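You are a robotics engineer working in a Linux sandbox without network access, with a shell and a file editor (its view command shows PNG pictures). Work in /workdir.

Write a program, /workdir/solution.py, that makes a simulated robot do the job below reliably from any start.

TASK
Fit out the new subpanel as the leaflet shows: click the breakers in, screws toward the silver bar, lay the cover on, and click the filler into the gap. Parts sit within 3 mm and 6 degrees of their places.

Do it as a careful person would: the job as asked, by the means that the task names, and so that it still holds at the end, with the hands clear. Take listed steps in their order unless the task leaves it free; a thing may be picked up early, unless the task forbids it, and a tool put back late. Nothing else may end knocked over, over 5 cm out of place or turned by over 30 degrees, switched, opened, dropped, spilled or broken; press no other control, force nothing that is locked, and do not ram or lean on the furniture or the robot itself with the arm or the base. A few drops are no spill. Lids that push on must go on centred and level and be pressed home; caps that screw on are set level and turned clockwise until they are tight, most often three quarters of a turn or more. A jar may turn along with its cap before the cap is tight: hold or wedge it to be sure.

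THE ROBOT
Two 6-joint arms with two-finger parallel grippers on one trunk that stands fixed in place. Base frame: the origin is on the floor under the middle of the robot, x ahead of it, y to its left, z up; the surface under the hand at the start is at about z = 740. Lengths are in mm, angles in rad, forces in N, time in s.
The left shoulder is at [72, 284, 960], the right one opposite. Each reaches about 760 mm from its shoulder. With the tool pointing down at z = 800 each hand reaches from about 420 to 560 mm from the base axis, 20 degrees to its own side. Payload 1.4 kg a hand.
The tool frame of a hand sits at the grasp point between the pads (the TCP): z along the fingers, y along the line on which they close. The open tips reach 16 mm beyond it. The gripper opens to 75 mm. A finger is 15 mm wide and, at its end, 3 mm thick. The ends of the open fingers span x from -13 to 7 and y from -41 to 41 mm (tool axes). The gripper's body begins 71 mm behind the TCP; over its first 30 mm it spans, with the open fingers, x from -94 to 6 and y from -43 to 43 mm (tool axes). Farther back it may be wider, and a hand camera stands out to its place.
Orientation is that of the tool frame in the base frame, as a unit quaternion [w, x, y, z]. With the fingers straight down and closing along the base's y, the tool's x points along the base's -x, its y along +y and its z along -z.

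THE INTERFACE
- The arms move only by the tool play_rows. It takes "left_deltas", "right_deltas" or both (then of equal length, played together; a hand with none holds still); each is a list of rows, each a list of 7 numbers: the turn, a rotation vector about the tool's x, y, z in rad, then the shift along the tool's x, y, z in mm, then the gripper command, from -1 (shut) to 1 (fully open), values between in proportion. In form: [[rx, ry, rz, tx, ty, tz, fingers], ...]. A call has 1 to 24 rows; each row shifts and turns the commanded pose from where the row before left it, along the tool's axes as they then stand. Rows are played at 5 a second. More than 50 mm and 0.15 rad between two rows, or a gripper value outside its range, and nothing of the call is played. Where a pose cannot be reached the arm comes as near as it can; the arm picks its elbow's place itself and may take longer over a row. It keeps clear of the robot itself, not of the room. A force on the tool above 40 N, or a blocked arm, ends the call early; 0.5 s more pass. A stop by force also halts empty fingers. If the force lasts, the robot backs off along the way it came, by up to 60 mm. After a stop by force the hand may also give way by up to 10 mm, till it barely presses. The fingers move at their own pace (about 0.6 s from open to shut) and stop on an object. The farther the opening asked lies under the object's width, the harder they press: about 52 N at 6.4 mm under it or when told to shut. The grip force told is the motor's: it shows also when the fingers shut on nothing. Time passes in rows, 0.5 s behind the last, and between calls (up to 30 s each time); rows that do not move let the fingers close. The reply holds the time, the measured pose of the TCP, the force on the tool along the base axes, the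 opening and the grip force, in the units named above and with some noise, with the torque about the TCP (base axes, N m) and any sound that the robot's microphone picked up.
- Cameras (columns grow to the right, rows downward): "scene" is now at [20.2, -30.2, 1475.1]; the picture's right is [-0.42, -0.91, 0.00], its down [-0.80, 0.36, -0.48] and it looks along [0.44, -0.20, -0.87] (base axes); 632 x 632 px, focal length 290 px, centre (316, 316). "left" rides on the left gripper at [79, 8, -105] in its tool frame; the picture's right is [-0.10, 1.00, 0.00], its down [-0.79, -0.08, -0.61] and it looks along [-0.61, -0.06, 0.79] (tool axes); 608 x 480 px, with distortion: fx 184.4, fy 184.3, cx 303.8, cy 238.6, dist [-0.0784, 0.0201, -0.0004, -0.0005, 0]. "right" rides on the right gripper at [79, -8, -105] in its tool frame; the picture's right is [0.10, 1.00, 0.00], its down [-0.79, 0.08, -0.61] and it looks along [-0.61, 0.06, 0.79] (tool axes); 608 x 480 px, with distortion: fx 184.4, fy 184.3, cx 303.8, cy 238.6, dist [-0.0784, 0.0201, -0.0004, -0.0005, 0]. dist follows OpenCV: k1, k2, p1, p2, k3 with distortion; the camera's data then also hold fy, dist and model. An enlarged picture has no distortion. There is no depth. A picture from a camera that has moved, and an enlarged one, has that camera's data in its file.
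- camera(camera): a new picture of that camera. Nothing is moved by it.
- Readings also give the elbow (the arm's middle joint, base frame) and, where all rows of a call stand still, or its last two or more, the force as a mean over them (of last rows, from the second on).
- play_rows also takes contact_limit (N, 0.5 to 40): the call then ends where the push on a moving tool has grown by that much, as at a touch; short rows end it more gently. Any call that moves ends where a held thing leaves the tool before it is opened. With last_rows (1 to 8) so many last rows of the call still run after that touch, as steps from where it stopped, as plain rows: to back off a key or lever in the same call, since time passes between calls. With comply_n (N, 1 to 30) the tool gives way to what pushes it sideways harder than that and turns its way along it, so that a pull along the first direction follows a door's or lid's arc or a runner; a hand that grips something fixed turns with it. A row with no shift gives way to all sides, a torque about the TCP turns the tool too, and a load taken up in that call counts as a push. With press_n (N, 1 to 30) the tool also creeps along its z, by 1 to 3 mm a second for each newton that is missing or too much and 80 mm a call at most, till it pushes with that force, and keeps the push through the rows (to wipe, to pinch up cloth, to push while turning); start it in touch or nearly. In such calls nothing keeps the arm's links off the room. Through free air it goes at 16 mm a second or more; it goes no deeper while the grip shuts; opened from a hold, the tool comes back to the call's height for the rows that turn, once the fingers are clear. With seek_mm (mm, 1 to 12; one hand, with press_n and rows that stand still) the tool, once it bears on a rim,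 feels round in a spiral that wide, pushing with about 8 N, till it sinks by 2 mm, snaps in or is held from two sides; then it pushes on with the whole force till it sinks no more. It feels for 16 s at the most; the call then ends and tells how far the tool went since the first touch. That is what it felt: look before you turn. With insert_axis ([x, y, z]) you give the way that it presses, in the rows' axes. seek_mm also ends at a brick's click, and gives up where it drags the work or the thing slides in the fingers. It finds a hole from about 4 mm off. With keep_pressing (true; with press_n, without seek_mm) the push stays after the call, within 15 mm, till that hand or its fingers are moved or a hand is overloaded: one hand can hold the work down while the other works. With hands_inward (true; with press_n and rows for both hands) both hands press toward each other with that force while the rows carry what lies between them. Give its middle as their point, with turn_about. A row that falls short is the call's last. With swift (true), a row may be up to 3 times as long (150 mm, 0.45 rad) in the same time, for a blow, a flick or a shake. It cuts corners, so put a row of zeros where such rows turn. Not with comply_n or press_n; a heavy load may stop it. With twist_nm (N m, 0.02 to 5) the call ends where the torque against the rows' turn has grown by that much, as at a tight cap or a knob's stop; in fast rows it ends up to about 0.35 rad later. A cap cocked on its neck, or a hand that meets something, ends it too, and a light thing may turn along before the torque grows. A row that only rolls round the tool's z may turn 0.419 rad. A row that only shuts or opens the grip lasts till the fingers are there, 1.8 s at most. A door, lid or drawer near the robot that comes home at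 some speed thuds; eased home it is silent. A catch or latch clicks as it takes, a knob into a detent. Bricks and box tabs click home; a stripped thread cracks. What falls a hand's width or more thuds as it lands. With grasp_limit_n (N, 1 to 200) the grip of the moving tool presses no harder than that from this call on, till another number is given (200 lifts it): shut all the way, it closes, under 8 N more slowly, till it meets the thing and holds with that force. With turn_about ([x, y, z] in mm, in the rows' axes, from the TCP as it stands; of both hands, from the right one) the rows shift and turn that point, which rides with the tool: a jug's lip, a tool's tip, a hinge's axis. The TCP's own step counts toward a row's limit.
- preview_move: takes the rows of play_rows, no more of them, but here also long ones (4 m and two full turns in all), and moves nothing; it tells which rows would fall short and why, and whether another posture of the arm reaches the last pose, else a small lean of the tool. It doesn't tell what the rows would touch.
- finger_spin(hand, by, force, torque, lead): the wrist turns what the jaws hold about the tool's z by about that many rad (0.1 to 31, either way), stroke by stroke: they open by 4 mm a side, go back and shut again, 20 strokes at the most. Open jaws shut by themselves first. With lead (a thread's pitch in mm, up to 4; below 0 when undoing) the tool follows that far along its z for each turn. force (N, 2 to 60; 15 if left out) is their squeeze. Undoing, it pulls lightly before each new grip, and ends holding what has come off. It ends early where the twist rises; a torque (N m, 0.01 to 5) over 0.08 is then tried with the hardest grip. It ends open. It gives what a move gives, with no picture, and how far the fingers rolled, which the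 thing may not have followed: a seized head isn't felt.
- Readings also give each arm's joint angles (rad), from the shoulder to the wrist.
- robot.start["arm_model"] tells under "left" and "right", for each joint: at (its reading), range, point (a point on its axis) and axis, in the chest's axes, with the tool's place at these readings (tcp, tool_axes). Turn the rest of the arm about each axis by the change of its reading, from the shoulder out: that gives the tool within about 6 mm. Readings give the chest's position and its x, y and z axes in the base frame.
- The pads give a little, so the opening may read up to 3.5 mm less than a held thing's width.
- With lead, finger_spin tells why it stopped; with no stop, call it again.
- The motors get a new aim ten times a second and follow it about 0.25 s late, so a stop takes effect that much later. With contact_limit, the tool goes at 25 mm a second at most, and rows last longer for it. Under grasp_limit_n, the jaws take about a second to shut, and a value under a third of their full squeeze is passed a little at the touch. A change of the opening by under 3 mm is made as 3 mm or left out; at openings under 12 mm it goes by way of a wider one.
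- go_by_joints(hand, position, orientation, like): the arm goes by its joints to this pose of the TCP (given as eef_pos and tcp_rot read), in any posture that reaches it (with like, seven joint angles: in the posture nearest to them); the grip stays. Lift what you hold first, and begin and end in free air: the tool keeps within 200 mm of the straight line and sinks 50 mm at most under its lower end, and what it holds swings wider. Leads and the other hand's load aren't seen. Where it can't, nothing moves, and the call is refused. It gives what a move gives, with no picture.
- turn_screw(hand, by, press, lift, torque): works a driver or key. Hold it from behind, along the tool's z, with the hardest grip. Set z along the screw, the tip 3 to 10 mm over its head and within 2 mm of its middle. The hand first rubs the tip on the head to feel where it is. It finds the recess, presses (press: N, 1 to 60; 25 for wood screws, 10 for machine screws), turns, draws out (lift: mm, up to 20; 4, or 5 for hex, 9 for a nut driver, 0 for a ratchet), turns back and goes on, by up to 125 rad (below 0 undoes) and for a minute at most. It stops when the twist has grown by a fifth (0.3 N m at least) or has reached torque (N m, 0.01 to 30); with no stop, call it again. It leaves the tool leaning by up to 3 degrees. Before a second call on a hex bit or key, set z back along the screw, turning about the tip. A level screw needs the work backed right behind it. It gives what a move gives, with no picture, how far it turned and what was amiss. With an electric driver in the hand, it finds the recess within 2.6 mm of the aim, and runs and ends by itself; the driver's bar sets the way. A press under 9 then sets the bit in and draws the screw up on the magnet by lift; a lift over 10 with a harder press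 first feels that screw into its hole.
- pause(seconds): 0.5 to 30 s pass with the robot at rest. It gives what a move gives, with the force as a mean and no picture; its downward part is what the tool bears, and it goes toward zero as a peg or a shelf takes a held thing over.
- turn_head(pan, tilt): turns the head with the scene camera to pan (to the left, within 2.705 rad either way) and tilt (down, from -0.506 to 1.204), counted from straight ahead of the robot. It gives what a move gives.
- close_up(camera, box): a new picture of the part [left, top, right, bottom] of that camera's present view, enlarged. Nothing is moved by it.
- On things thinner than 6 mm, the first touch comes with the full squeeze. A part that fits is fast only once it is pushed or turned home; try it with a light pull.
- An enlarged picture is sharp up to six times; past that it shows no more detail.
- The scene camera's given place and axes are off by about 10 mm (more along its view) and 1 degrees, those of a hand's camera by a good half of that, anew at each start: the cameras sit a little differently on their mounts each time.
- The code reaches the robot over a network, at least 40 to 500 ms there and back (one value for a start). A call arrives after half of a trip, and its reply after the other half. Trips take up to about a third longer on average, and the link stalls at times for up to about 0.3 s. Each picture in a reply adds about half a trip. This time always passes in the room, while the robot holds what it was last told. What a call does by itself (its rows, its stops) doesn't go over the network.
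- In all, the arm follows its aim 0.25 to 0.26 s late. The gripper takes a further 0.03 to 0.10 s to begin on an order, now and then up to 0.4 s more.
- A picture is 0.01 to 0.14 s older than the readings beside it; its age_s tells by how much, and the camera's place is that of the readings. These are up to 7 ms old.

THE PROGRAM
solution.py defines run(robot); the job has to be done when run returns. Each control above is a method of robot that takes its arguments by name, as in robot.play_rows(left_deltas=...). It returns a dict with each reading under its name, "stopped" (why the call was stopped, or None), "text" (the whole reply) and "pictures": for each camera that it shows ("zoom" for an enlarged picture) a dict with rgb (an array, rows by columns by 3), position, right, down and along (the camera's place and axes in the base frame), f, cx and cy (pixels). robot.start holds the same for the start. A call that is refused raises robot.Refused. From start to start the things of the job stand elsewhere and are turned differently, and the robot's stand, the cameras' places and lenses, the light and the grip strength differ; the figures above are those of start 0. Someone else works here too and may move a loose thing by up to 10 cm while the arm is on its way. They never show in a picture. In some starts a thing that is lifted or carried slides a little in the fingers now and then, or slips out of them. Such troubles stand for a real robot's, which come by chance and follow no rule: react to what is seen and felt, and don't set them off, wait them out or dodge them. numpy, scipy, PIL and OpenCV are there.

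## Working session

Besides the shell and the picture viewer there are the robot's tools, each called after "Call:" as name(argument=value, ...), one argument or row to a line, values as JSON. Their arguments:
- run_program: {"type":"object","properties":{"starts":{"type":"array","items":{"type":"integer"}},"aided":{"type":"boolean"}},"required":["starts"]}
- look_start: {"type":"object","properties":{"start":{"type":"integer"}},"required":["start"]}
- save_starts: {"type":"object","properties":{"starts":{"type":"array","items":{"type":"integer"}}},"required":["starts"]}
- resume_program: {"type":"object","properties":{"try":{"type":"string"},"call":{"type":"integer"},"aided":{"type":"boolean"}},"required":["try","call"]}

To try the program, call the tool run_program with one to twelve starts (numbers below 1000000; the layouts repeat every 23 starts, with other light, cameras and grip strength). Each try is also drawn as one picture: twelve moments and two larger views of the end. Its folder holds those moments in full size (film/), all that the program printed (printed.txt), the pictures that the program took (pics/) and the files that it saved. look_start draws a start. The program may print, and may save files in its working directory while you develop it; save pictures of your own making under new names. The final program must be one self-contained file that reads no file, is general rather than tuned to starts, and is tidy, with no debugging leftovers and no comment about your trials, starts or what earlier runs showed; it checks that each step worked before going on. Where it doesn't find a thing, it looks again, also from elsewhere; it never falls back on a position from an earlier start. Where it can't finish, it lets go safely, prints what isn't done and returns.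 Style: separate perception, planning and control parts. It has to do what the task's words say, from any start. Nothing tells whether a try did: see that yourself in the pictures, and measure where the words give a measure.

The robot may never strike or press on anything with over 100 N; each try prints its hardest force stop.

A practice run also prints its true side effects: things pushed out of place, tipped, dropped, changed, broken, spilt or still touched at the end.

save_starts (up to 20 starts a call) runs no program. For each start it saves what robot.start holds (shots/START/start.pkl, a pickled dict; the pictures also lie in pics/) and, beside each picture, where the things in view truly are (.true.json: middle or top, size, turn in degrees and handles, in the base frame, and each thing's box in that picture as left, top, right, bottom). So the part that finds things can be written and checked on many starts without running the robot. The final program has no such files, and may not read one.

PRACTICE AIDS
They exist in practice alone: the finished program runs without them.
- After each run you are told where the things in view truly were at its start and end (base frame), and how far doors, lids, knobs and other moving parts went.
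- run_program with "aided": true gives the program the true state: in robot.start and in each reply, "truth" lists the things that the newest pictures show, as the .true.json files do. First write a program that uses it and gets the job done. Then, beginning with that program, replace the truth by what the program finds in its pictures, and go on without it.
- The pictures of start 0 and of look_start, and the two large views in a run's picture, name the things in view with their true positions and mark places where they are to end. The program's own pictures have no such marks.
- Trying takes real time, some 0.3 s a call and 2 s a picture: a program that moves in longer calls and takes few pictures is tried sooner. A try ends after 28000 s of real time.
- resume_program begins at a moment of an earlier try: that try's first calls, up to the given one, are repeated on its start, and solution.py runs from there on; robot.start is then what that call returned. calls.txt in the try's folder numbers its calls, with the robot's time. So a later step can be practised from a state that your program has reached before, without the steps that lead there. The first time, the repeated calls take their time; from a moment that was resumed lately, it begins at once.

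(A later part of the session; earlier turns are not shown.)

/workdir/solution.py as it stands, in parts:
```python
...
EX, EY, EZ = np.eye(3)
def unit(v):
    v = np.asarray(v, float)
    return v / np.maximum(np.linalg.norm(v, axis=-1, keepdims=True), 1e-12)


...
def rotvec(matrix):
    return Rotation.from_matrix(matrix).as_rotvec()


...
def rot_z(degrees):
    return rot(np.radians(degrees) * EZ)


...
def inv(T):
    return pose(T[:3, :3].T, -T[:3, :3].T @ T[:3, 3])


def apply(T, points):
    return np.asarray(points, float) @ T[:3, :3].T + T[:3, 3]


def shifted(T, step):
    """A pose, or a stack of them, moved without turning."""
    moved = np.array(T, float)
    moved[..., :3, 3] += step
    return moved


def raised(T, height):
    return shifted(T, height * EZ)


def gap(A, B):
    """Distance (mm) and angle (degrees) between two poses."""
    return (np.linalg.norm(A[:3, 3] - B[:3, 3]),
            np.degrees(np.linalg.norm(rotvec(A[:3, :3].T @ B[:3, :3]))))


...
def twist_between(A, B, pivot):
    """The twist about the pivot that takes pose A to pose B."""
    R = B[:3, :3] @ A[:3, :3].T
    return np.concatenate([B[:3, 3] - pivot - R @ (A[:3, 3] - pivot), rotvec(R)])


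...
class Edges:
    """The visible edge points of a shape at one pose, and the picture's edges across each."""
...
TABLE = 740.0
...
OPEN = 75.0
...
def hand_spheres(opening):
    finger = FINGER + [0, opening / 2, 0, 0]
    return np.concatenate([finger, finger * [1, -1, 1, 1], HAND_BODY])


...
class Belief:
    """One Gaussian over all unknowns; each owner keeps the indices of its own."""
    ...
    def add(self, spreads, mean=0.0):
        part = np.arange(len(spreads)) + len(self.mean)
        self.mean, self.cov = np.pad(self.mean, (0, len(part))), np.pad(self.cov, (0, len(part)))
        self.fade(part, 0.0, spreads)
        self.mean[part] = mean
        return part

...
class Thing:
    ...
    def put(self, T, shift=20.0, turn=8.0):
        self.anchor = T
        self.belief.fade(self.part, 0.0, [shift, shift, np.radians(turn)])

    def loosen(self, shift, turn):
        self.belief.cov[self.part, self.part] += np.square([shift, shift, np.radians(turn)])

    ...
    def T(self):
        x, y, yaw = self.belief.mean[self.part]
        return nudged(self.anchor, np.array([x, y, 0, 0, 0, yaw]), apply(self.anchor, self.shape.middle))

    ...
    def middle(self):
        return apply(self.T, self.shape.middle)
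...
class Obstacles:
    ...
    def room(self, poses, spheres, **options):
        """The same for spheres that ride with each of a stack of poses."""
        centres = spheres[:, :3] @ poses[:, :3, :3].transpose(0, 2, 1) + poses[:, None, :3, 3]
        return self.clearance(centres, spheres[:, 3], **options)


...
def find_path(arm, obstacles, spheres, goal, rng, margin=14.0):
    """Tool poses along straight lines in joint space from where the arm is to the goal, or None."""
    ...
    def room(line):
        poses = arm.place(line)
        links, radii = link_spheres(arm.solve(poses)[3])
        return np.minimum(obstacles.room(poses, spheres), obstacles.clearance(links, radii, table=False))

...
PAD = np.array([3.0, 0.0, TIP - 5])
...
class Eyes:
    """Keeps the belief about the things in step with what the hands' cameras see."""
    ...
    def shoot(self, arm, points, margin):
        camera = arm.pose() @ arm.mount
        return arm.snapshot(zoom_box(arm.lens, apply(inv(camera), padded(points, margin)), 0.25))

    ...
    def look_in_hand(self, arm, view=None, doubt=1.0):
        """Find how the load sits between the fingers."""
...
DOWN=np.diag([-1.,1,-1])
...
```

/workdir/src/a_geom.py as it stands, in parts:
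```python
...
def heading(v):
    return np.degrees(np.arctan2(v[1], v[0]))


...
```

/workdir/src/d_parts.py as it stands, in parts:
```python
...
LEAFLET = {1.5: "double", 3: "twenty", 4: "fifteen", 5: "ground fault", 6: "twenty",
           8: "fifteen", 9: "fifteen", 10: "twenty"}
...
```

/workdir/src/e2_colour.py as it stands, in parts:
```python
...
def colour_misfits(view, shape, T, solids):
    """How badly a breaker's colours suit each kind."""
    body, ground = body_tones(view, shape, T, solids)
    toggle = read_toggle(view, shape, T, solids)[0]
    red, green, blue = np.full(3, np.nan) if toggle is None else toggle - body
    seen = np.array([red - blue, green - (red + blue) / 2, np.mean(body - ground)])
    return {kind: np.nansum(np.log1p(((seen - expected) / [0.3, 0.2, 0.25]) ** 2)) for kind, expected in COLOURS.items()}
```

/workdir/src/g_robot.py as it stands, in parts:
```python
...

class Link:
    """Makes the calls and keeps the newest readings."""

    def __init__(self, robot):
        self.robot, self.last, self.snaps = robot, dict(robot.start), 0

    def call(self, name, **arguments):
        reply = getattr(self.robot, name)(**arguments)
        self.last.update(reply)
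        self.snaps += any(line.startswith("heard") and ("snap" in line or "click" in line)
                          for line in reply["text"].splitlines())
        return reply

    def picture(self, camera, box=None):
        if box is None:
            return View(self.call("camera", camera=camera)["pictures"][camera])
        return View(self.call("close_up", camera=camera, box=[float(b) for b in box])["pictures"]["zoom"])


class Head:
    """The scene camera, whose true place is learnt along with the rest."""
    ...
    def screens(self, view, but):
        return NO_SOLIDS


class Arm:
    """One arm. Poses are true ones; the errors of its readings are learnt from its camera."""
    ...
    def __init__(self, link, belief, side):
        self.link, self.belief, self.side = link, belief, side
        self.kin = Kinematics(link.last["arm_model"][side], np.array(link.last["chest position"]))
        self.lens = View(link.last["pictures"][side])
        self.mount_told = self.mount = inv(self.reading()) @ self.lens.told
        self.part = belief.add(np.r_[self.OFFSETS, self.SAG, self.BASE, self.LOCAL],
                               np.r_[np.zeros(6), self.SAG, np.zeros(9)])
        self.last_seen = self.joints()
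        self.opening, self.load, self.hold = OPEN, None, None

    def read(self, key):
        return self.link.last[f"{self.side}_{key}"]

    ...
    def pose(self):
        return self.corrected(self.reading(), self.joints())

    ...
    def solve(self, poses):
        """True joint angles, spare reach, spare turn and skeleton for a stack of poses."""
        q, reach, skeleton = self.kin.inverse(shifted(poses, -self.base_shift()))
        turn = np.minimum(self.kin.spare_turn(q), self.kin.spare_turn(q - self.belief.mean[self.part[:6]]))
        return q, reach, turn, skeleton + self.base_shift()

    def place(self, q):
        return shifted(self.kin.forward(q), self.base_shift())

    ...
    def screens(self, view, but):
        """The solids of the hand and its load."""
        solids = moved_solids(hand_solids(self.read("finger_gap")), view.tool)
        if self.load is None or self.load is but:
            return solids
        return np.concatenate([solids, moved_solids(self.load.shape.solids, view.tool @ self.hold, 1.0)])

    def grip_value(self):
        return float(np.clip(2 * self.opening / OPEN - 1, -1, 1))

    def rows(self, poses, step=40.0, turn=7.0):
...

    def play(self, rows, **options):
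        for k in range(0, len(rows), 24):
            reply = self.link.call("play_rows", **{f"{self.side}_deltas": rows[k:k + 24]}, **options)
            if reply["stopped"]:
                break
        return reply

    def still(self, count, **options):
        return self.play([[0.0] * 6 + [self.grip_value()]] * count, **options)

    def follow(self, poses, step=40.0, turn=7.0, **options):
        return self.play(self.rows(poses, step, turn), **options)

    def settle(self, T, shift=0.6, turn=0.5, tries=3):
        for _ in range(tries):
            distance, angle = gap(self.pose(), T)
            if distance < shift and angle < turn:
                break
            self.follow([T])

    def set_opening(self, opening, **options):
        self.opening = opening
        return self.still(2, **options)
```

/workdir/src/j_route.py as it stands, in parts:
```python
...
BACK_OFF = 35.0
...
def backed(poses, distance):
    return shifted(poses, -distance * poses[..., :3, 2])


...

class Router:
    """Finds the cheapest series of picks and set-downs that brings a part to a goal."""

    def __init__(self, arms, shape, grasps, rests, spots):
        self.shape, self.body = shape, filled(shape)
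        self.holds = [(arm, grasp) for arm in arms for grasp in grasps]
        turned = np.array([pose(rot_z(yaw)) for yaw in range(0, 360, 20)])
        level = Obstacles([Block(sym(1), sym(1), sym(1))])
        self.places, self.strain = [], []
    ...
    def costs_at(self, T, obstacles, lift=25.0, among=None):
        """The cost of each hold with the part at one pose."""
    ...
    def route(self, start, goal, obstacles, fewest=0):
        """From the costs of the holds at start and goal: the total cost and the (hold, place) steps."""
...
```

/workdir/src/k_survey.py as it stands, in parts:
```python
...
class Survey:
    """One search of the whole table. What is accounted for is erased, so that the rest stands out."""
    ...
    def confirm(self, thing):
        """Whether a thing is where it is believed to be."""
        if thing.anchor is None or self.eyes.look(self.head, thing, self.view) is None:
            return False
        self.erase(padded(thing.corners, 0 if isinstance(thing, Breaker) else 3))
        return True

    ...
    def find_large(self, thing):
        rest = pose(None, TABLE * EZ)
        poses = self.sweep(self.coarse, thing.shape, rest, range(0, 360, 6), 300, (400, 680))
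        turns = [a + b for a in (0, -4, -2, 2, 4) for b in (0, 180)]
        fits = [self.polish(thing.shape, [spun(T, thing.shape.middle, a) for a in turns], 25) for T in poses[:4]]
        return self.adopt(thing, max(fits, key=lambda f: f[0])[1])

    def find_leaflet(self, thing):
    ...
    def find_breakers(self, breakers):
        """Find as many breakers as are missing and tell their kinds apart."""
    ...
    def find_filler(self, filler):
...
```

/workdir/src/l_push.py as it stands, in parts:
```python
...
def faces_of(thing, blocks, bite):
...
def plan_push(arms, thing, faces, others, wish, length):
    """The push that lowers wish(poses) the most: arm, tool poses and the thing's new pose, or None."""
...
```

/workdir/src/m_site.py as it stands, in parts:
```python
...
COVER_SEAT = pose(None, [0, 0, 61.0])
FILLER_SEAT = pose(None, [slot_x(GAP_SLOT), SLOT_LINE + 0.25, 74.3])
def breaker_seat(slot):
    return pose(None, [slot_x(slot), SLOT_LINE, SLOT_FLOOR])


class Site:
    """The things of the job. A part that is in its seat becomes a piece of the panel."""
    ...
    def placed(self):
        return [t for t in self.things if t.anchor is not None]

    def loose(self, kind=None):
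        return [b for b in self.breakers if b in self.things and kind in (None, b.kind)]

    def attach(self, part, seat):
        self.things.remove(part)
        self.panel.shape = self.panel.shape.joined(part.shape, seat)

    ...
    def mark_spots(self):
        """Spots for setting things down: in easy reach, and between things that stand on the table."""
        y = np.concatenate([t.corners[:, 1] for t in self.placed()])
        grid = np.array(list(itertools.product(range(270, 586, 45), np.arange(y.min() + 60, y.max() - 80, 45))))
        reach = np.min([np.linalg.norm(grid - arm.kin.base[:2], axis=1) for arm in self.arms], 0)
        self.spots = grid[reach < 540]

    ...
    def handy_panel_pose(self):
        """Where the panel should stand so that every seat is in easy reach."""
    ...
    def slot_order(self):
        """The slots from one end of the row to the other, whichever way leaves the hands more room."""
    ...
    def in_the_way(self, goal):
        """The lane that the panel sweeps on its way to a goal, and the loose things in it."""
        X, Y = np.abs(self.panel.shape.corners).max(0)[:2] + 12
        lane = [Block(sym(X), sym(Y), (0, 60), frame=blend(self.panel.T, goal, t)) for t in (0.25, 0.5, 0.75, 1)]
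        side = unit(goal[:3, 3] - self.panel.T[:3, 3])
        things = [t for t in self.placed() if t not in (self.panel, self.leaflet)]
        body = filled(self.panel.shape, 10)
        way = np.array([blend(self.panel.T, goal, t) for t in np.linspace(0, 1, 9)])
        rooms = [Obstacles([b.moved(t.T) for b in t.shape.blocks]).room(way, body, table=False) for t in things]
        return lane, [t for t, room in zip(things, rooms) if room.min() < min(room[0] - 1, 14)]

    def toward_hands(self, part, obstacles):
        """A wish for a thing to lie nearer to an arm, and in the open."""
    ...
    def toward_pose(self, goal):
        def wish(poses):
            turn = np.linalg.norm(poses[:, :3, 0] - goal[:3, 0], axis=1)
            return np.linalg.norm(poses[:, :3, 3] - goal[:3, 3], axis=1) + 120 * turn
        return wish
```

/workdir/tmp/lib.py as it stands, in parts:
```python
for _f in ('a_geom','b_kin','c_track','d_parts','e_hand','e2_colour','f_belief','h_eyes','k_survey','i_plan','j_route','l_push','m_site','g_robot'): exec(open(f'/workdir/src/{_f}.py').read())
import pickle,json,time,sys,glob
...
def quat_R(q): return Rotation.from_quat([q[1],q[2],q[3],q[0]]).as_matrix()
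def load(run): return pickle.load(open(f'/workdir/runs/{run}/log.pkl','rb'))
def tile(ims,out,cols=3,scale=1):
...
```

```bash
cd /workdir; python - <<'E'
import re
p='src/g_robot.py'; s=open(p).read()
s=s.replace('''class Link:
    """Makes the calls''','''class Setback(Exception):
    """A step went otherwise than planned, so the table has to be looked over again."""


class Link:
    """Makes the calls''')
s=s.replace('''        self.opening, self.load, self.hold = OPEN, None, None
''','''        self.opening, self.load, self.grasp, self.hold = OPEN, None, None, None
''')
i=s.index('    def play(self, rows')
s=s[:i]+'''    def play(self, rows, **options):
        """Gives whether the rows ended early at a touch that was asked for."""
        for k in range(0, len(rows), 24):
            stopped = self.link.call("play_rows", **{f"{self.side}_deltas": rows[k:k + 24]}, **options)["stopped"]
            if self.load is not None and self.opening == 0 and self.read("finger_gap") < self.grasp.width - 5:
                stopped = "the held thing left the tool"
            if stopped and "as much as was asked" in stopped:
                return True
            if stopped:
                raise Setback(f"{self.side} hand: {stopped}")
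        return False

    def still(self, count, **options):
        self.play([[0.0] * 6 + [self.grip_value()]] * count, **options)

    def follow(self, poses, step=40.0, turn=7.0, **options):
        return self.play(self.rows(poses, step, turn), **options)

    def shift(self, vector, step=12.0):
        self.follow([shifted(self.pose(), vector)], step)

    def settle(self, T, shift=0.6, turn=0.5, tries=3):
        for _ in range(tries):
            distance, angle = gap(self.pose(), T)
            if distance < shift and angle < turn:
                break
            self.follow([T], 12)

    def feel_down(self, T, beyond=0.0):
        """Go down to a pose, or somewhat beyond, till the tool is held up. Gives the height left."""
        left = np.inf
        for _ in range(4):
            touched = self.follow([raised(T, -beyond)], 4, contact_limit=TOUCH)
            before, left = left, self.pose()[2, 3] - T[2, 3]
            if not touched or left < 3 or left > before - 2.5:
                break
        return left

    def set_opening(self, opening):
        self.opening = opening
        self.still(3)
'''
s=s.replace('''class Setback(Exception)''','''TOUCH = 11.0


class Setback(Exception)''')
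open(p,'w').write(s)

p='src/j_route.py'; s=open(p).read()
s=s.replace('''class Router:''','''def workable(arm, obstacles, tool, opening):
    """Whether the hand can work at a pose at all, now that things are known more closely than when planned."""
    _, reach, turn, _ = arm.solve(tool[None])
    return reach[0] > 0 and turn[0] > 0 and obstacles.room(tool[None], hand_spheres(opening))[0] > 0


class Router:''')
open(p,'w').write(s)

p='src/m_site.py'; s=open(p).read()
s=s.replace("        side = unit(goal[:3, 3] - self.panel.T[:3, 3])\n","")
open(p,'w').write(s)
E
cat > src/n_skills.py <<'E'
# ======================================================================================
# Control: what the hands do. Each skill ends in free air, also when it fails.
# ======================================================================================

FIRM_PUSH = 35.0
STIFFNESS = 1.8


class Hands:
    def __init__(self, link, site, eyes):
        self.link, self.site, self.eyes, self.arms = link, site, eyes, site.arms
        self.rng, self.parked = np.random.default_rng(0), set()

    def holder(self):
        return next((arm for arm in self.arms if arm.load is not None), None)

    def travel(self, arm, goal, onward=()):
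        """Go round everything to a pose, and straight on from there."""
        spheres = hand_spheres(max(arm.opening, arm.read("finger_gap")))
        if arm.load is not None:
            body = filled(arm.load.shape)
            spheres = np.concatenate([spheres, np.column_stack([apply(arm.hold, body[:, :3]), body[:, 3]])])
        path = find_path(arm, self.site.obstacles(), spheres, goal, self.rng)
        if path is None:
            raise Setback(f"no free way for the {arm.side} hand")
        self.parked.discard(arm)
        arm.follow(path)
        arm.settle(goal, 2.5, 1.5, 2)
        arm.follow(onward, 12)

    def park(self, arm, swing=80.0):
        R = rot_z(swing if arm.side == "left" else -swing)
        self.travel(arm, pose(R @ DOWN, arm.kin.base * [1, 1, 0] + R @ [240, 0, 1000]))
        self.parked.add(arm)

    def make_way(self, arm):
        for other in self.arms:
            if other is not arm and other not in self.parked:
                self.park(other)

    def hover(self, arm, T, height):
        """Go to as high over a pose as the arm gets, up to a height."""
        poses = np.array([raised(T, h) for h in np.linspace(height, 0, 7)])
        _, reach, turn, _ = arm.solve(poses)
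        self.make_way(arm)
        self.travel(arm, poses[np.argmax((reach > 3) & (turn > 0.04))])

    def view(self, arm, point, height=200.0):
        """Go to where the hand's camera has a point of the table in sight."""
        R = rot_z(heading(point - arm.kin.base))
        poses = np.array([pose(R @ DOWN, np.r_[point[:2], TABLE + height] - R[:, 0] * back) for back in range(60, 600, 10)])
        self.hover(arm, poses[np.argmax(arm.solve(poses)[1] > 8)], 0)

    def find(self, arm, thing, view=None):
        view = self.eyes.look(arm, thing, view)
        if view is None:
            raise Setback(f"the {thing.kind} is not where it was")
        return view

    def find_load(self, arm, view=None):
        if self.eyes.look_in_hand(arm, view) is None and self.eyes.look_in_hand(arm, None, 4.0) is None:
            raise Setback(f"cannot make out how the {arm.load.kind} sits in the hand")

    def calibrate(self, arm):
        """Learn the camera's place on the hand and the arm's errors, by looking at the panel."""
        found = False
        for offset in ([-60, 0, 0], [60, -60, 0], [0, 60, 0]):
            self.view(arm, self.site.panel.middle + offset)
            found = found or calibrate_mount(arm)
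            self.find(arm, self.site.panel)

    def pick(self, arm, part, grasp):
        """Pick a part up, unless a closer look shows that the grasp does not suit."""
        tool = lambda back=0.0: backed(part.T @ grasp.T, back)
        arm.opening, planned = grasp.opening, part.T
        suits = lambda: gap(planned, part.T)[1] < 45 and workable(arm, self.site.obstacles(part), tool(), arm.opening)
        self.hover(arm, tool(BACK_OFF), 50)
        part.loosen(5, 4)
        self.find(arm, part)
        if not suits():
            return
        self.travel(arm, tool(BACK_OFF), [tool(16)])
        try:
            self.find(arm, part)
            if not suits():
                return arm.follow([backed(arm.pose(), BACK_OFF)], 12)
            arm.settle(tool(16), 1.0, 1.0)
            arm.follow([tool()], 6)
            arm.settle(tool())
            arm.set_opening(0)
            if not -4.5 < arm.read("finger_gap") - grasp.width < 1.5:
                raise Setback(f"the fingers missed the {part.kind}")
        except Setback:
            self.let_go(arm, grasp)
            raise
        arm.load, arm.grasp, arm.hold, part.anchor = part, grasp, inv(grasp.T), None
        arm.shift(25 * EZ, 8)
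        self.find_load(arm)

    def let_go(self, arm, grasp):
        arm.load = None
        arm.set_opening(grasp.opening)
        arm.follow([backed(arm.pose(), BACK_OFF)], 10)

    def set_down(self, arm, place):
        part, tool = arm.load, lambda: place @ inv(arm.hold)
        self.hover(arm, raised(tool(), 25), 0)
        self.find_load(arm)
        arm.follow([raised(tool(), 10)], 8)
        arm.settle(raised(tool(), 10), 1.5, 1.0)
        if arm.feel_down(tool(), 12) > 9:
            arm.shift(30 * EZ)
            raise Setback(f"something is under the {part.kind}")
        reached = arm.pose() @ arm.hold
        self.let_go(arm, arm.grasp)
        part.put(shifted(place, (reached - place)[:3, 3] * [1, 1, 0]), 5, 4)
        self.find(arm, part)

    def push(self, thing, arm, tools, expected):
        """Slide a thing with the shut fingers, along tool poses that were planned for where it seemed to be."""
        planned = thing.T
        arm.opening = 0.0
        self.hover(arm, tools[0], 30)
        thing.loosen(4, 3)
        self.find(arm, thing)
        self.travel(arm, thing.T @ inv(planned) @ tools[0])
        self.find(arm, thing)
        above, start, *way = thing.T @ inv(planned) @ np.array(tools)
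        expected = thing.T @ inv(planned) @ expected
        arm.follow([raised(start, 22)], 8)
        arm.settle(raised(start, 22), 1.0, 1.0)
        try:
            if arm.feel_down(start) > 4:
                raise Setback(f"the fingers do not get beside the {thing.kind}")
            arm.settle(start, 1.0, 1.0, 2)
            arm.follow(way, 8)
            arm.shift(unit((start - way[-1])[:3, 3]) * (12 if thing is self.site.panel else 6))
        finally:
            arm.shift(45 * EZ)
        thing.put(expected, 12, 10)
        self.find(arm, thing)

    def sight(self, arm, seat):
        """Find the panel round a seat, and the load, in one picture."""
        corners = arm.load.shape.corners
        points = np.concatenate([apply(self.site.panel.T @ seat, corners), apply(arm.pose() @ arm.hold, corners)])
        self.find_load(arm, self.find(arm, self.site.panel, self.eyes.shoot(arm, points, 40)))

    def lower_into(self, arm, seat, stages, beyond=0.0):
        """Bring the load down to its seat by stages of (offset along the row, height), with a look at each."""
        panel = self.site.panel
        tool = lambda aside, height: panel.T @ shifted(seat, [aside, 0, height]) @ inv(arm.hold)
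        self.hover(arm, tool(*stages[0]), 0)
        panel.loosen(3, 2)
        self.find(arm, panel)
        self.find_load(arm)
        for (_, height), (aside, lower) in zip(stages, stages[1:]):
            arm.settle(tool(aside, height), 0.5, 0.3)
            left = arm.feel_down(tool(aside, lower), 0 if lower else beyond)
            if left > 3.5 or not lower:
                return left + lower
            arm.settle(tool(aside, lower), 1.0, 0.5, 1)
            self.sight(arm, seat)

    def press_home(self, arm):
        """Push the load down till it clicks, then take the push away. Gives whether it is fast."""
        snaps, depth = self.link.snaps, 0
        while self.link.snaps == snaps and arm.read("force")[2] < FIRM_PUSH and depth < 36:
            arm.shift(-2 * EZ)
            depth += 2
        arm.shift(min(depth, arm.read("force")[2] / STIFFNESS) * EZ, 3)
        return self.link.snaps > snaps or self.resists_pull(arm)

    def resists_pull(self, arm):
        height = arm.pose()[2, 3]
        arm.shift(7 * EZ, 2)
        fast = arm.pose()[2, 3] < height + 3 and arm.read("force")[2] < -6
        if fast:
            arm.shift(-7 * EZ, 2)
        return fast

    def install(self, arm, seat, stages, clicks):
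        """Put the load in its seat and let go of it there."""
        part, panel = arm.load, self.site.panel
        height = lambda: (inv(panel.T @ seat) @ arm.pose() @ arm.hold)[2, 3]
        for _ in range(3):
            snaps = self.link.snaps
            try:
                low = self.lower_into(arm, seat, stages, 0 if clicks else 6) < 3.5
                if self.link.snaps > snaps or (low and (not clicks or self.press_home(arm))):
                    self.site.attach(part, seat)
                    return self.let_go(arm, arm.grasp)
            finally:
                if arm.load is not None and height() < stages[0][1] - 5:
                    arm.shift((stages[0][1] - height()) * EZ, 8)
        raise Setback(f"the {part.kind} does not go into its seat")
E
cat > src/o_job.py <<'E'
# ======================================================================================
# The job
# ======================================================================================

class GiveUp(Exception):
    """A step has failed too often."""


class Job:
    def __init__(self, robot):
        self.link, belief = Link(robot), Belief()
        self.head, self.arms = Head(self.link, belief), [Arm(self.link, belief, side) for side in ("left", "right")]
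        self.site = Site(belief, self.arms)
        self.eyes = Eyes(belief, self.site.things)
        self.hands = Hands(self.link, self.site, self.eyes)
        self.stale, self.home, self.slots = True, None, None

    def missing(self):
        held = [arm.load for arm in self.arms]
        return [t for t in self.site.things if t.anchor is None and t not in held]

    def search(self, survey):
        site = self.site
        if site.leaflet in self.missing():
            survey.find_leaflet(site.leaflet)
        for thing in (site.panel, site.cover):
            if thing in self.missing():
                survey.find_large(thing)
        breakers = [t for t in self.missing() if isinstance(t, Breaker)]
        if breakers:
            survey.find_breakers(breakers)
        if site.filler in self.missing():
            survey.find_filler(site.filler)

    def look_round(self):
        """Take the hands out of the way and find out where everything is."""
        for arm in self.arms:
            if arm.load is not None and arm.read("finger_gap") < arm.grasp.width - 5:
                arm.load = None
            if arm not in self.hands.parked:
                self.hands.park(arm)
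        survey = Survey(self.eyes, self.head, self.arms)
        for thing in self.site.placed():
            thing.loosen(4, 3)
            if not survey.confirm(thing):
                thing.anchor = None
        self.search(survey)
        if self.missing():
            raise Setback("not found: " + ", ".join(t.kind for t in self.missing()))
        self.stale = False

    def attempt(self, step, *arguments):
        for _ in range(6):
            try:
                if self.stale:
                    self.look_round()
                return step(*arguments)
            except Setback as setback:
                print("Setback:", setback)
                self.stale = True
        raise GiveUp

    def prepare(self):
        for arm in self.arms:
            self.hands.calibrate(arm)
        self.site.mark_spots()
        self.home = self.site.panel.T

    def shove(self, thing, wish):
        blocks, bite, length = thing.shape.blocks, 14, {"cover": 90, "filler": 30}.get(thing.kind, 50)
        if thing is self.site.panel:
            blocks, bite, length = blocks[:4], 16, 130
        plan = plan_push(self.arms, thing, faces_of(thing, blocks, bite), self.site.obstacles(thing), wish, length)
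        if plan is not None:
            self.hands.push(thing, *plan)
        return plan is not None

    def fetch(self, parts, seat=None, keep_free=()):
        """Get one of some like parts into a hold that suits a seat, or else just to another place."""
        site, hands, router = self.site, self.hands, self.site.router(parts[0])
        for _ in range(14):
            goal = np.zeros(len(router.holds))
            if seat is not None:
                goal = router.costs_at(site.panel.T @ seat, site.obstacles(), 80 if isinstance(parts[0], Breaker) else 55)
            arm = hands.holder()
            if arm is not None:
                start = np.array([0 if hold == (arm, arm.grasp) else np.inf for hold in router.holds])
                direct = seat is not None and workable(arm, site.obstacles(), site.panel.T @ seat @ inv(arm.hold), arm.grasp.width + 6)
                obstacles = site.obstacles(more=keep_free)
                steps = (router.route(start, goal, obstacles, 0 if direct else 1)[1]
                         or router.route(start, np.zeros(len(goal)), obstacles, 1)[1])
                if not steps:
                    raise Setback(f"no place to set the {arm.load.kind} down")
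                if steps[0][1] is None:
                    return arm
                hands.set_down(arm, steps[0][1])
                if seat is None:
                    return None
                continue
            routes = [router.route(router.costs_at(p.T, site.obstacles(p)), goal, site.obstacles(p, more=keep_free), int(seat is None))
                      for p in parts]
            best = int(np.argmin([cost for cost, _ in routes]))
            if routes[best][1]:
                arm, grasp = router.holds[routes[best][1][0][0]]
                hands.pick(arm, parts[best], grasp)
                continue
            wishes = {p: site.toward_hands(p, site.obstacles(p)) for p in parts}
            if not any(self.shove(p, wishes[p]) for p in sorted(parts, key=lambda p: wishes[p](p.T[None])[0])):
                break
        raise Setback(f"cannot get a good hold of the {parts[0].kind}")

    def move_panel(self, goal):
        site = self.site
        for _ in range(12):
            if gap(goal, site.panel.T)[0] < 18:
                break
            lane, things = site.in_the_way(goal)
            arm = self.hands.holder()
            if arm is not None or things:
                self.fetch([things[0] if arm is None else arm.load], None, lane)
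            elif not self.shove(site.panel, site.toward_pose(goal)):
                break

    def fit_breaker(self, slot):
        seat, filled = breaker_seat(slot), self.site.filled
        arm = self.fetch(self.site.loose(LEAFLET[slot]), seat)
        away = sum(np.sign(slot - other) for other in filled if abs(other - slot) < 1.6)
        self.hands.install(arm, seat, [(4 * away, 85), (4 * away, 42), (2.5 * away, 16), (1.2 * away, 0)], True)
        filled.append(slot)

    def lay_cover(self):
        arm = self.fetch([self.site.cover], COVER_SEAT)
        self.hands.install(arm, COVER_SEAT, [(0, 55), (0, 36), (0, 17), (0, 0)], False)

    def fit_filler(self):
        arm = self.fetch([self.site.filler], FILLER_SEAT)
        self.hands.install(arm, FILLER_SEAT, [(0, 50), (0, 22), (0, 11), (0, 0)], True)

    def run(self):
        if self.home is None:
            self.attempt(self.prepare)
            self.attempt(self.move_panel, self.site.handy_panel_pose())
            self.slots = self.site.slot_order()
        for slot in self.slots:
            if slot not in self.site.filled:
                self.attempt(self.fit_breaker, slot)
        if self.site.cover in self.site.things:
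            self.attempt(self.lay_cover)
        self.attempt(self.fit_filler)
        for arm in self.arms:
            self.hands.park(arm)


def run(robot):
    Job(robot).run()
E
cat > mk.sh <<'E'
#!/bin/bash
cd /workdir
python - "$@" <<'P'
import sys
order='a_geom b_kin c_track d_parts e_hand e2_colour f_belief h_eyes k_survey i_plan j_route l_push m_site g_robot n_skills o_job'.split()
parts=[open(f'src/{f}.py').read().strip('\n') for f in order]+[open(f).read() for f in sys.argv[1:]]
open('solution.py','w').write('\n\n\n'.join(parts)+'\n')
P
python -m py_compile solution.py
E
cat > tmp/dev.py <<'E'
import pickle,time,os,sys,types,traceback,functools
np.set_printoptions(precision=1,suppress=True,linewidth=200)
CFG=dict(resume=None,stop=None)
exec(open('/dev/null').read())
_S=dict(n=0,calls=0,job=None,t0=time.time(),tag='')
def log(*a): print('[%d %.0f]'%(_S['calls'],_S['job'].link.last['time'] if _S['job'] else 0),*a,flush=True)
_call=Link.call
def call(self,name,**k):
    r=_call(self,name,**k); _S['calls']+=1
    if name=='play_rows':
        side='left' if 'left_deltas' in k else 'right'
        heard=[l for l in r['text'].split('\n') if l.startswith('heard')]
        if (r['stopped'] and 'as much as' not in r['stopped']) or heard: log('   !',side,r['stopped'],heard,r[side+'_force'],r[side+'_finger_gap'])
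    return r
Link.call=call
_bf=Eyes.best_fit
def best_fit(self,view,shape,T,spread,pivot,solids,slides=()):
    fit=_bf(self,view,shape,T,spread,pivot,solids,slides); _S['fit']=fit
    if view.width<1000:
        _S['n']+=1
        im=(255*(view.rgb/255.)**.7).astype(np.uint8).copy()
        for p in Edges(view,shape,fit.T,3,solids).pixels: cv2.circle(im,tuple(np.round(p*16).astype(int)),12,(0,255,0),-1,cv2.LINE_AA,4)
        cv2.putText(im,'#%d %s %.2f'%(_S['n'],_S['tag'],fit.score),(5,18),0,.6,(255,0,0),2)
        cv2.imwrite('n%03d.jpg'%_S['n'],im[:,:,::-1],[1,80])
    _S['txt']='#%d sc %.2f least %.2f merit %.2f moved %s %.1fdeg'%(_S['n'],fit.score,fit.least,fit.merit,twist_between(T,fit.T,pivot)[:3],gap(T,fit.T)[1])
    return fit
Eyes.best_fit=best_fit
_look=Eyes.look
def look(self,sensor,thing,view=None):
    _S['tag']=thing.kind; v=_look(self,sensor,thing,view); x=''
    if isinstance(thing,Breaker):
        x='sure %.2f'%thing.sureness
        if v is not None and isinstance(sensor,Arm):
            m=colour_misfits(v,thing.shape,thing.T,self.screens(sensor,v,thing)); x+=' col '+' '.join('%s%.1f'%(k[0],m[k]) for k in m)
    log('    look',getattr(sensor,'side','head'),thing.kind,_S['txt'],x,'' if v is not None else 'FAILED'); return v
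Eyes.look=look
_lih=Eyes.look_in_hand
def lih(self,arm,view=None,doubt=1.0):
    _S['tag']='hand '+arm.load.kind; v=_lih(self,arm,view,doubt); D=inv(arm.grasp.T)@inv(arm.hold)
    log('    inhand',_S['txt'],'off nominal',D[:3,3],np.degrees(rotvec(D[:3,:3])),'' if v is not None else 'FAILED'); return v
Eyes.look_in_hand=lih
def desc(g):
    d=g.T[:3,2]; return ('N%+.0f'%np.degrees(np.arctan2(-d[0]-d[1],-d[2])) if g.width<51 else 'H')+'/%d'%g.area
def wrap_(cls,name,before=None,after=None):
    f=getattr(cls,name)
    def g(self,*a,**k):
        if before: before(self,*a,**k)
        r=f(self,*a,**k)
        if after: after(self,r,*a,**k)
        return r
    setattr(cls,name,g)
wrap_(Hands,'pick',lambda s,a,p,g:log('  pick',a.side,p.kind,desc(g),p.middle))
wrap_(Hands,'set_down',lambda s,a,P:log('  set_down',a.side,apply(P,a.load.shape.middle),'up' if P[2,2]>.9 else 'lie'))
wrap_(Hands,'push',lambda s,t,a,tools,e:log('  push',a.side,t.kind,t.middle,'->',apply(e,t.shape.middle),'at',apply(inv(t.T),apply(tools[1],PAD))),lambda s,r,t,*a:log('  pushed to',t.middle,'%.0f'%heading(t.T[:3,0])))
wrap_(Hands,'install',lambda s,a,seat,*r:(_S.update(seat=seat),log('  install',a.side,a.load.kind,desc(a.grasp))))
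def rel(a): 
    D=inv(_S['job'].site.panel.T@_S['seat'])@a.pose()@a.hold; return '%s %s'%(D[:3,3],np.degrees(rotvec(D[:3,:3])))
wrap_(Hands,'sight',None,lambda s,r,a,seat:log('    rel',rel(a)))
wrap_(Hands,'lower_into',None,lambda s,r,a,*x:log('    lowered',rel(a),'F',a.read('force')))
wrap_(Hands,'press_home',None,lambda s,r,a:log('    pressed',r,rel(a),'F',a.read('force')))
wrap_(Arm,'feel_down',None,lambda s,r,*a:log('    feel left %.1f'%r,s.read('force')))
wrap_(Arm,'set_opening',None,lambda s,r,o:log('    opening %.0f ->'%o,s.read('finger_gap'),s.read('force')))
_follow=Arm.follow
def follow(self,poses,step=40.,turn=7.,**k):
    r=_follow(self,poses,step,turn,**k)
    if len(poses) and step>=40:
        d,a=gap(self.pose(),poses[-1])
        if d>8 or a>3: log('    path end error %.1f mm %.1f deg'%(d,a))
    return r
Arm.follow=follow
_cm=calibrate_mount
def calibrate_mount(arm):
    r=_cm(arm); log('  mount',arm.side,r,(arm.mount-arm.mount_told)[:3,3],'%.1f'%gap(arm.mount,arm.mount_told)[1]); return r
def _module():
    m=types.ModuleType('sol'); m.__dict__.update(globals()); sys.modules['sol']=m
    for c in list(globals().values()):
        if isinstance(c,type) and c.__module__==__name__: c.__module__='sol'
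def save(job,name):
    _module(); r=job.link.robot; job.link.robot=None; job.link.last.pop('pictures',None)
    pickle.dump((job,_S['calls']),open(name,'wb')); job.link.robot=r
class Stop(Exception): pass
_att=Job.attempt
def attempt(self,step,*a):
    name=step.__name__+''.join(str(x) for x in a if np.isscalar(x))
    log('STEP',name,'real %.0f'%(time.time()-_S['t0'])); save(self,'ck_%s.pkl'%name)
    if name==CFG['stop']: raise Stop
    return _att(self,step,*a)
Job.attempt=attempt
wrap_(Job,'look_round',None,lambda s,r:log('  survey',[(t.kind[:3],t.middle[:2].round().astype(int).tolist()) for t in s.site.placed()]))
def run(robot):
    if CFG['resume']:
        _module(); job,_S['calls']=pickle.load(open('/workdir/runs/'+CFG['resume'],'rb')); job.link.robot=robot; job.link.last.update(robot.start)
    else: job=Job(robot)
    _S['job']=job
    try: job.run(); log('FINISHED real %.0f'%(time.time()-_S['t0']))
    except Stop: log('stopped')
    except Exception: traceback.print_exc(file=sys.stdout); save(job,'ck_fail.pkl')
E
sed -i "/^exec(open('\/dev\/null/d" tmp/dev.py
echo "CFG.update(stop='fit_breaker5')" > tmp/cfg.py; chmod +x mk.sh; ./mk.sh tmp/dev.py tmp/cfg.py; sed -i "s/'m_site','g_robot')/'m_site','g_robot','n_skills','o_job')/" tmp/lib.py
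```

```text
(no output)
```

Call:
run_program(
  starts=[10],
  aided=true,
)

```text
start 10: the program ran to its end; ended at 362 s after 217 calls; force stops 0; side effects: none; picture: runs/018_start10/film.png
truly, at the start (base frame, mm): new subpanel middle [422.0, -249.0, 774.0], turned -7.0 degrees; subpanel cover middle [725.0, 192.0, 750.0], turned 83.0 degrees; double breaker middle [463.0, 292.0, 765.0], turned -141.0 degrees; twenty amp breaker middle [287.0, 135.0, 752.0], turned 68.0 degrees; fifteen amp breaker middle [566.0, -585.0, 752.0], turned 175.0 degrees; ground fault breaker middle [507.0, 29.0, 752.0], turned 157.0 degrees; twenty amp breaker middle [289.0, -64.0, 752.0], turned -92.0 degrees; fifteen amp breaker middle [319.0, -440.0, 752.0], turned 132.0 degrees; fifteen amp breaker middle [427.0, -651.0, 752.0], turned -33.0 degrees; twenty amp breaker middle [456.0, -462.0, 752.0], turned -132.0 degrees; filler plate middle [562.0, -414.0, 750.0], turned 39.0 degrees
truly, at the end (base frame, mm): new subpanel middle [422.0, -249.0, 774.0], turned -7.0 degrees; subpanel cover middle [725.0, 192.0, 750.0], turned 83.0 degrees; double breaker middle [323.0, -222.0, 794.0], turned -7.0 degrees; twenty amp breaker middle [287.0, 135.0, 752.0], turned 68.0 degrees; fifteen amp breaker middle [386.0, -230.0, 794.0], turned -7.0 degrees; ground fault breaker middle [507.0, 29.0, 752.0], turned 157.0 degrees; twenty amp breaker middle [289.0, -64.0, 752.0], turned -92.0 degrees; fifteen amp breaker middle [319.0, -440.0, 752.0], turned 132.0 degrees; fifteen amp breaker middle [427.0, -651.0, 752.0], turned -33.0 degrees; twenty amp breaker middle [361.0, -227.0, 794.0], turned -7.0 degrees; filler plate middle [562.0, -414.0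, 750.0], turned 39.0 degrees; leaflet middle [820.0, -288.0, 873.0], turned -89.0 degrees
look right fifteen #36 sc 0.71 least 0.59 merit 0.70 moved [-2.2 -1.   0.2] 0.3deg sure 1.26 col t4.5 f2.2 g4.0 d5.7 
[170 288]     opening 0 -> 41.2 [0.5, 0.4, 0.6]
[172 290]     inhand #37 sc 0.68 least 0.52 merit 0.68 moved [ 0.8 -0.5 -0.7] 0.9deg off nominal [ 0.2 -0.  -1.1] [0.2 0.1 0.8] 
[172 290]   set_down right [ 270.  -628.2  777.5] up
[176 300]     inhand #38 sc 0.79 least 0.56 merit 0.78 moved [ 0.  -0.2 -0.4] 0.7deg off nominal [ 0.4  0.3 -1.5] [0.9 0.1 1.1] 
[178 305]     feel left 1.9 [2.8, -0.3, -0.3]
[179 306]     opening 58 -> 58.3 [-0.6, -0.2, -0.3]
[181 308]     look right fifteen #39 sc 0.78 least 0.74 merit 0.77 moved [0.9 1.6 2.7] 1.3deg sure 1.30 col t7.2 f2.3 g6.2 d5.3 
[181 308]   pick right fifteen N+0/139 [ 266.  -631.3  777.5]
[183 312]     look right fifteen #40 sc 0.83 least 0.81 merit 0.83 moved [-0.5 -4.3  1.6] 0.5deg sure 1.75 col t6.6 f1.9 g6.0 d4.9 
[186 316]     look right fifteen #41 sc 0.79 least 0.77 merit 0.79 moved [-0.5 -0.8  0.5] 0.1deg sure 2.29 col t7.0 f1.8 g6.1 d4.7 
[191 323]     opening 0 -> 41.2 [-1.9, 1.8, -0.1]
[193 324]     inhand #42 sc 0.80 least 0.74 merit 0.80 moved [ 0.  -0.1  0.2] 0.2deg off nominal [-0.1  0.1  0.2] [-0.1  0.2 -0. ] 
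[193 324]   install right fifteen N+0/139
[196 332]     look right panel #43 sc 0.74 least 0.71 merit 0.73 moved [ 0.1  0.2 -2. ] 0.6deg  
[197 332]     inhand #44 sc 0.75 least 0.72 merit 0.75 moved [ 0.  -0.  -0.2] 0.1deg off nominal [-0.1  0.2  0. ] [0.  0.1 0. ] 
[201 340]     feel left -0.3 [1.6, -0.3, 0.6]
[203 342]     look right panel #45 sc 0.66 least 0.65 merit 0.65 moved [-1.1  1.4  0.5] 0.3deg  
[203 342]     inhand #46 sc 0.77 least 0.72 merit 0.77 moved [ 0.2  0.1 -0.3] 0.5deg off nominal [ 0.2  0.  -0.3] [-0.3 -0.3  0.1] 
[203 342]     rel [ 5.2 -0.6 40.5] [-0.5  0.4 -0.2]
[206 347]     feel left 0.8 [0.2, 0.8, -0.2]
[207 347]     look right panel #47 sc 0.69 least 0.67 merit 0.68 moved [ 0.4 -0.2 -1.3] 0.2deg  
[207 347]     inhand #48 sc 0.74 least 0.69 merit 0.74 moved [-0.  -0.1  0.1] 0.5deg off nominal [ 0.1  0.1 -0.2] [-0.1  0.1  0.2] 
[207 347]     rel [ 3.2  0.8 18.2] [ 0.6 -0.6  0.2]
[210 352]     feel left 0.6 [4.5, 0.0, 2.1]
[210 352]     lowered [0.5 0.3 0.6] [-0.1 -0.1 -0.1] F [4.5, 0.0, 2.1]
[214 357]    ! right None ['heard: snap'] [0.5, -1.2, 14.4] 41.2
[215 358]     pressed True [-0.5 -0.1 -0.7] [-0.1  0.1 -0.1] F [0.6, -0.3, -2.3]
[216 360]     opening 58 -> 58.3 [-0.3, 0.6, -1.3]
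[217 362] STEP fit_breaker5 real 235
[217 362] stopped
```

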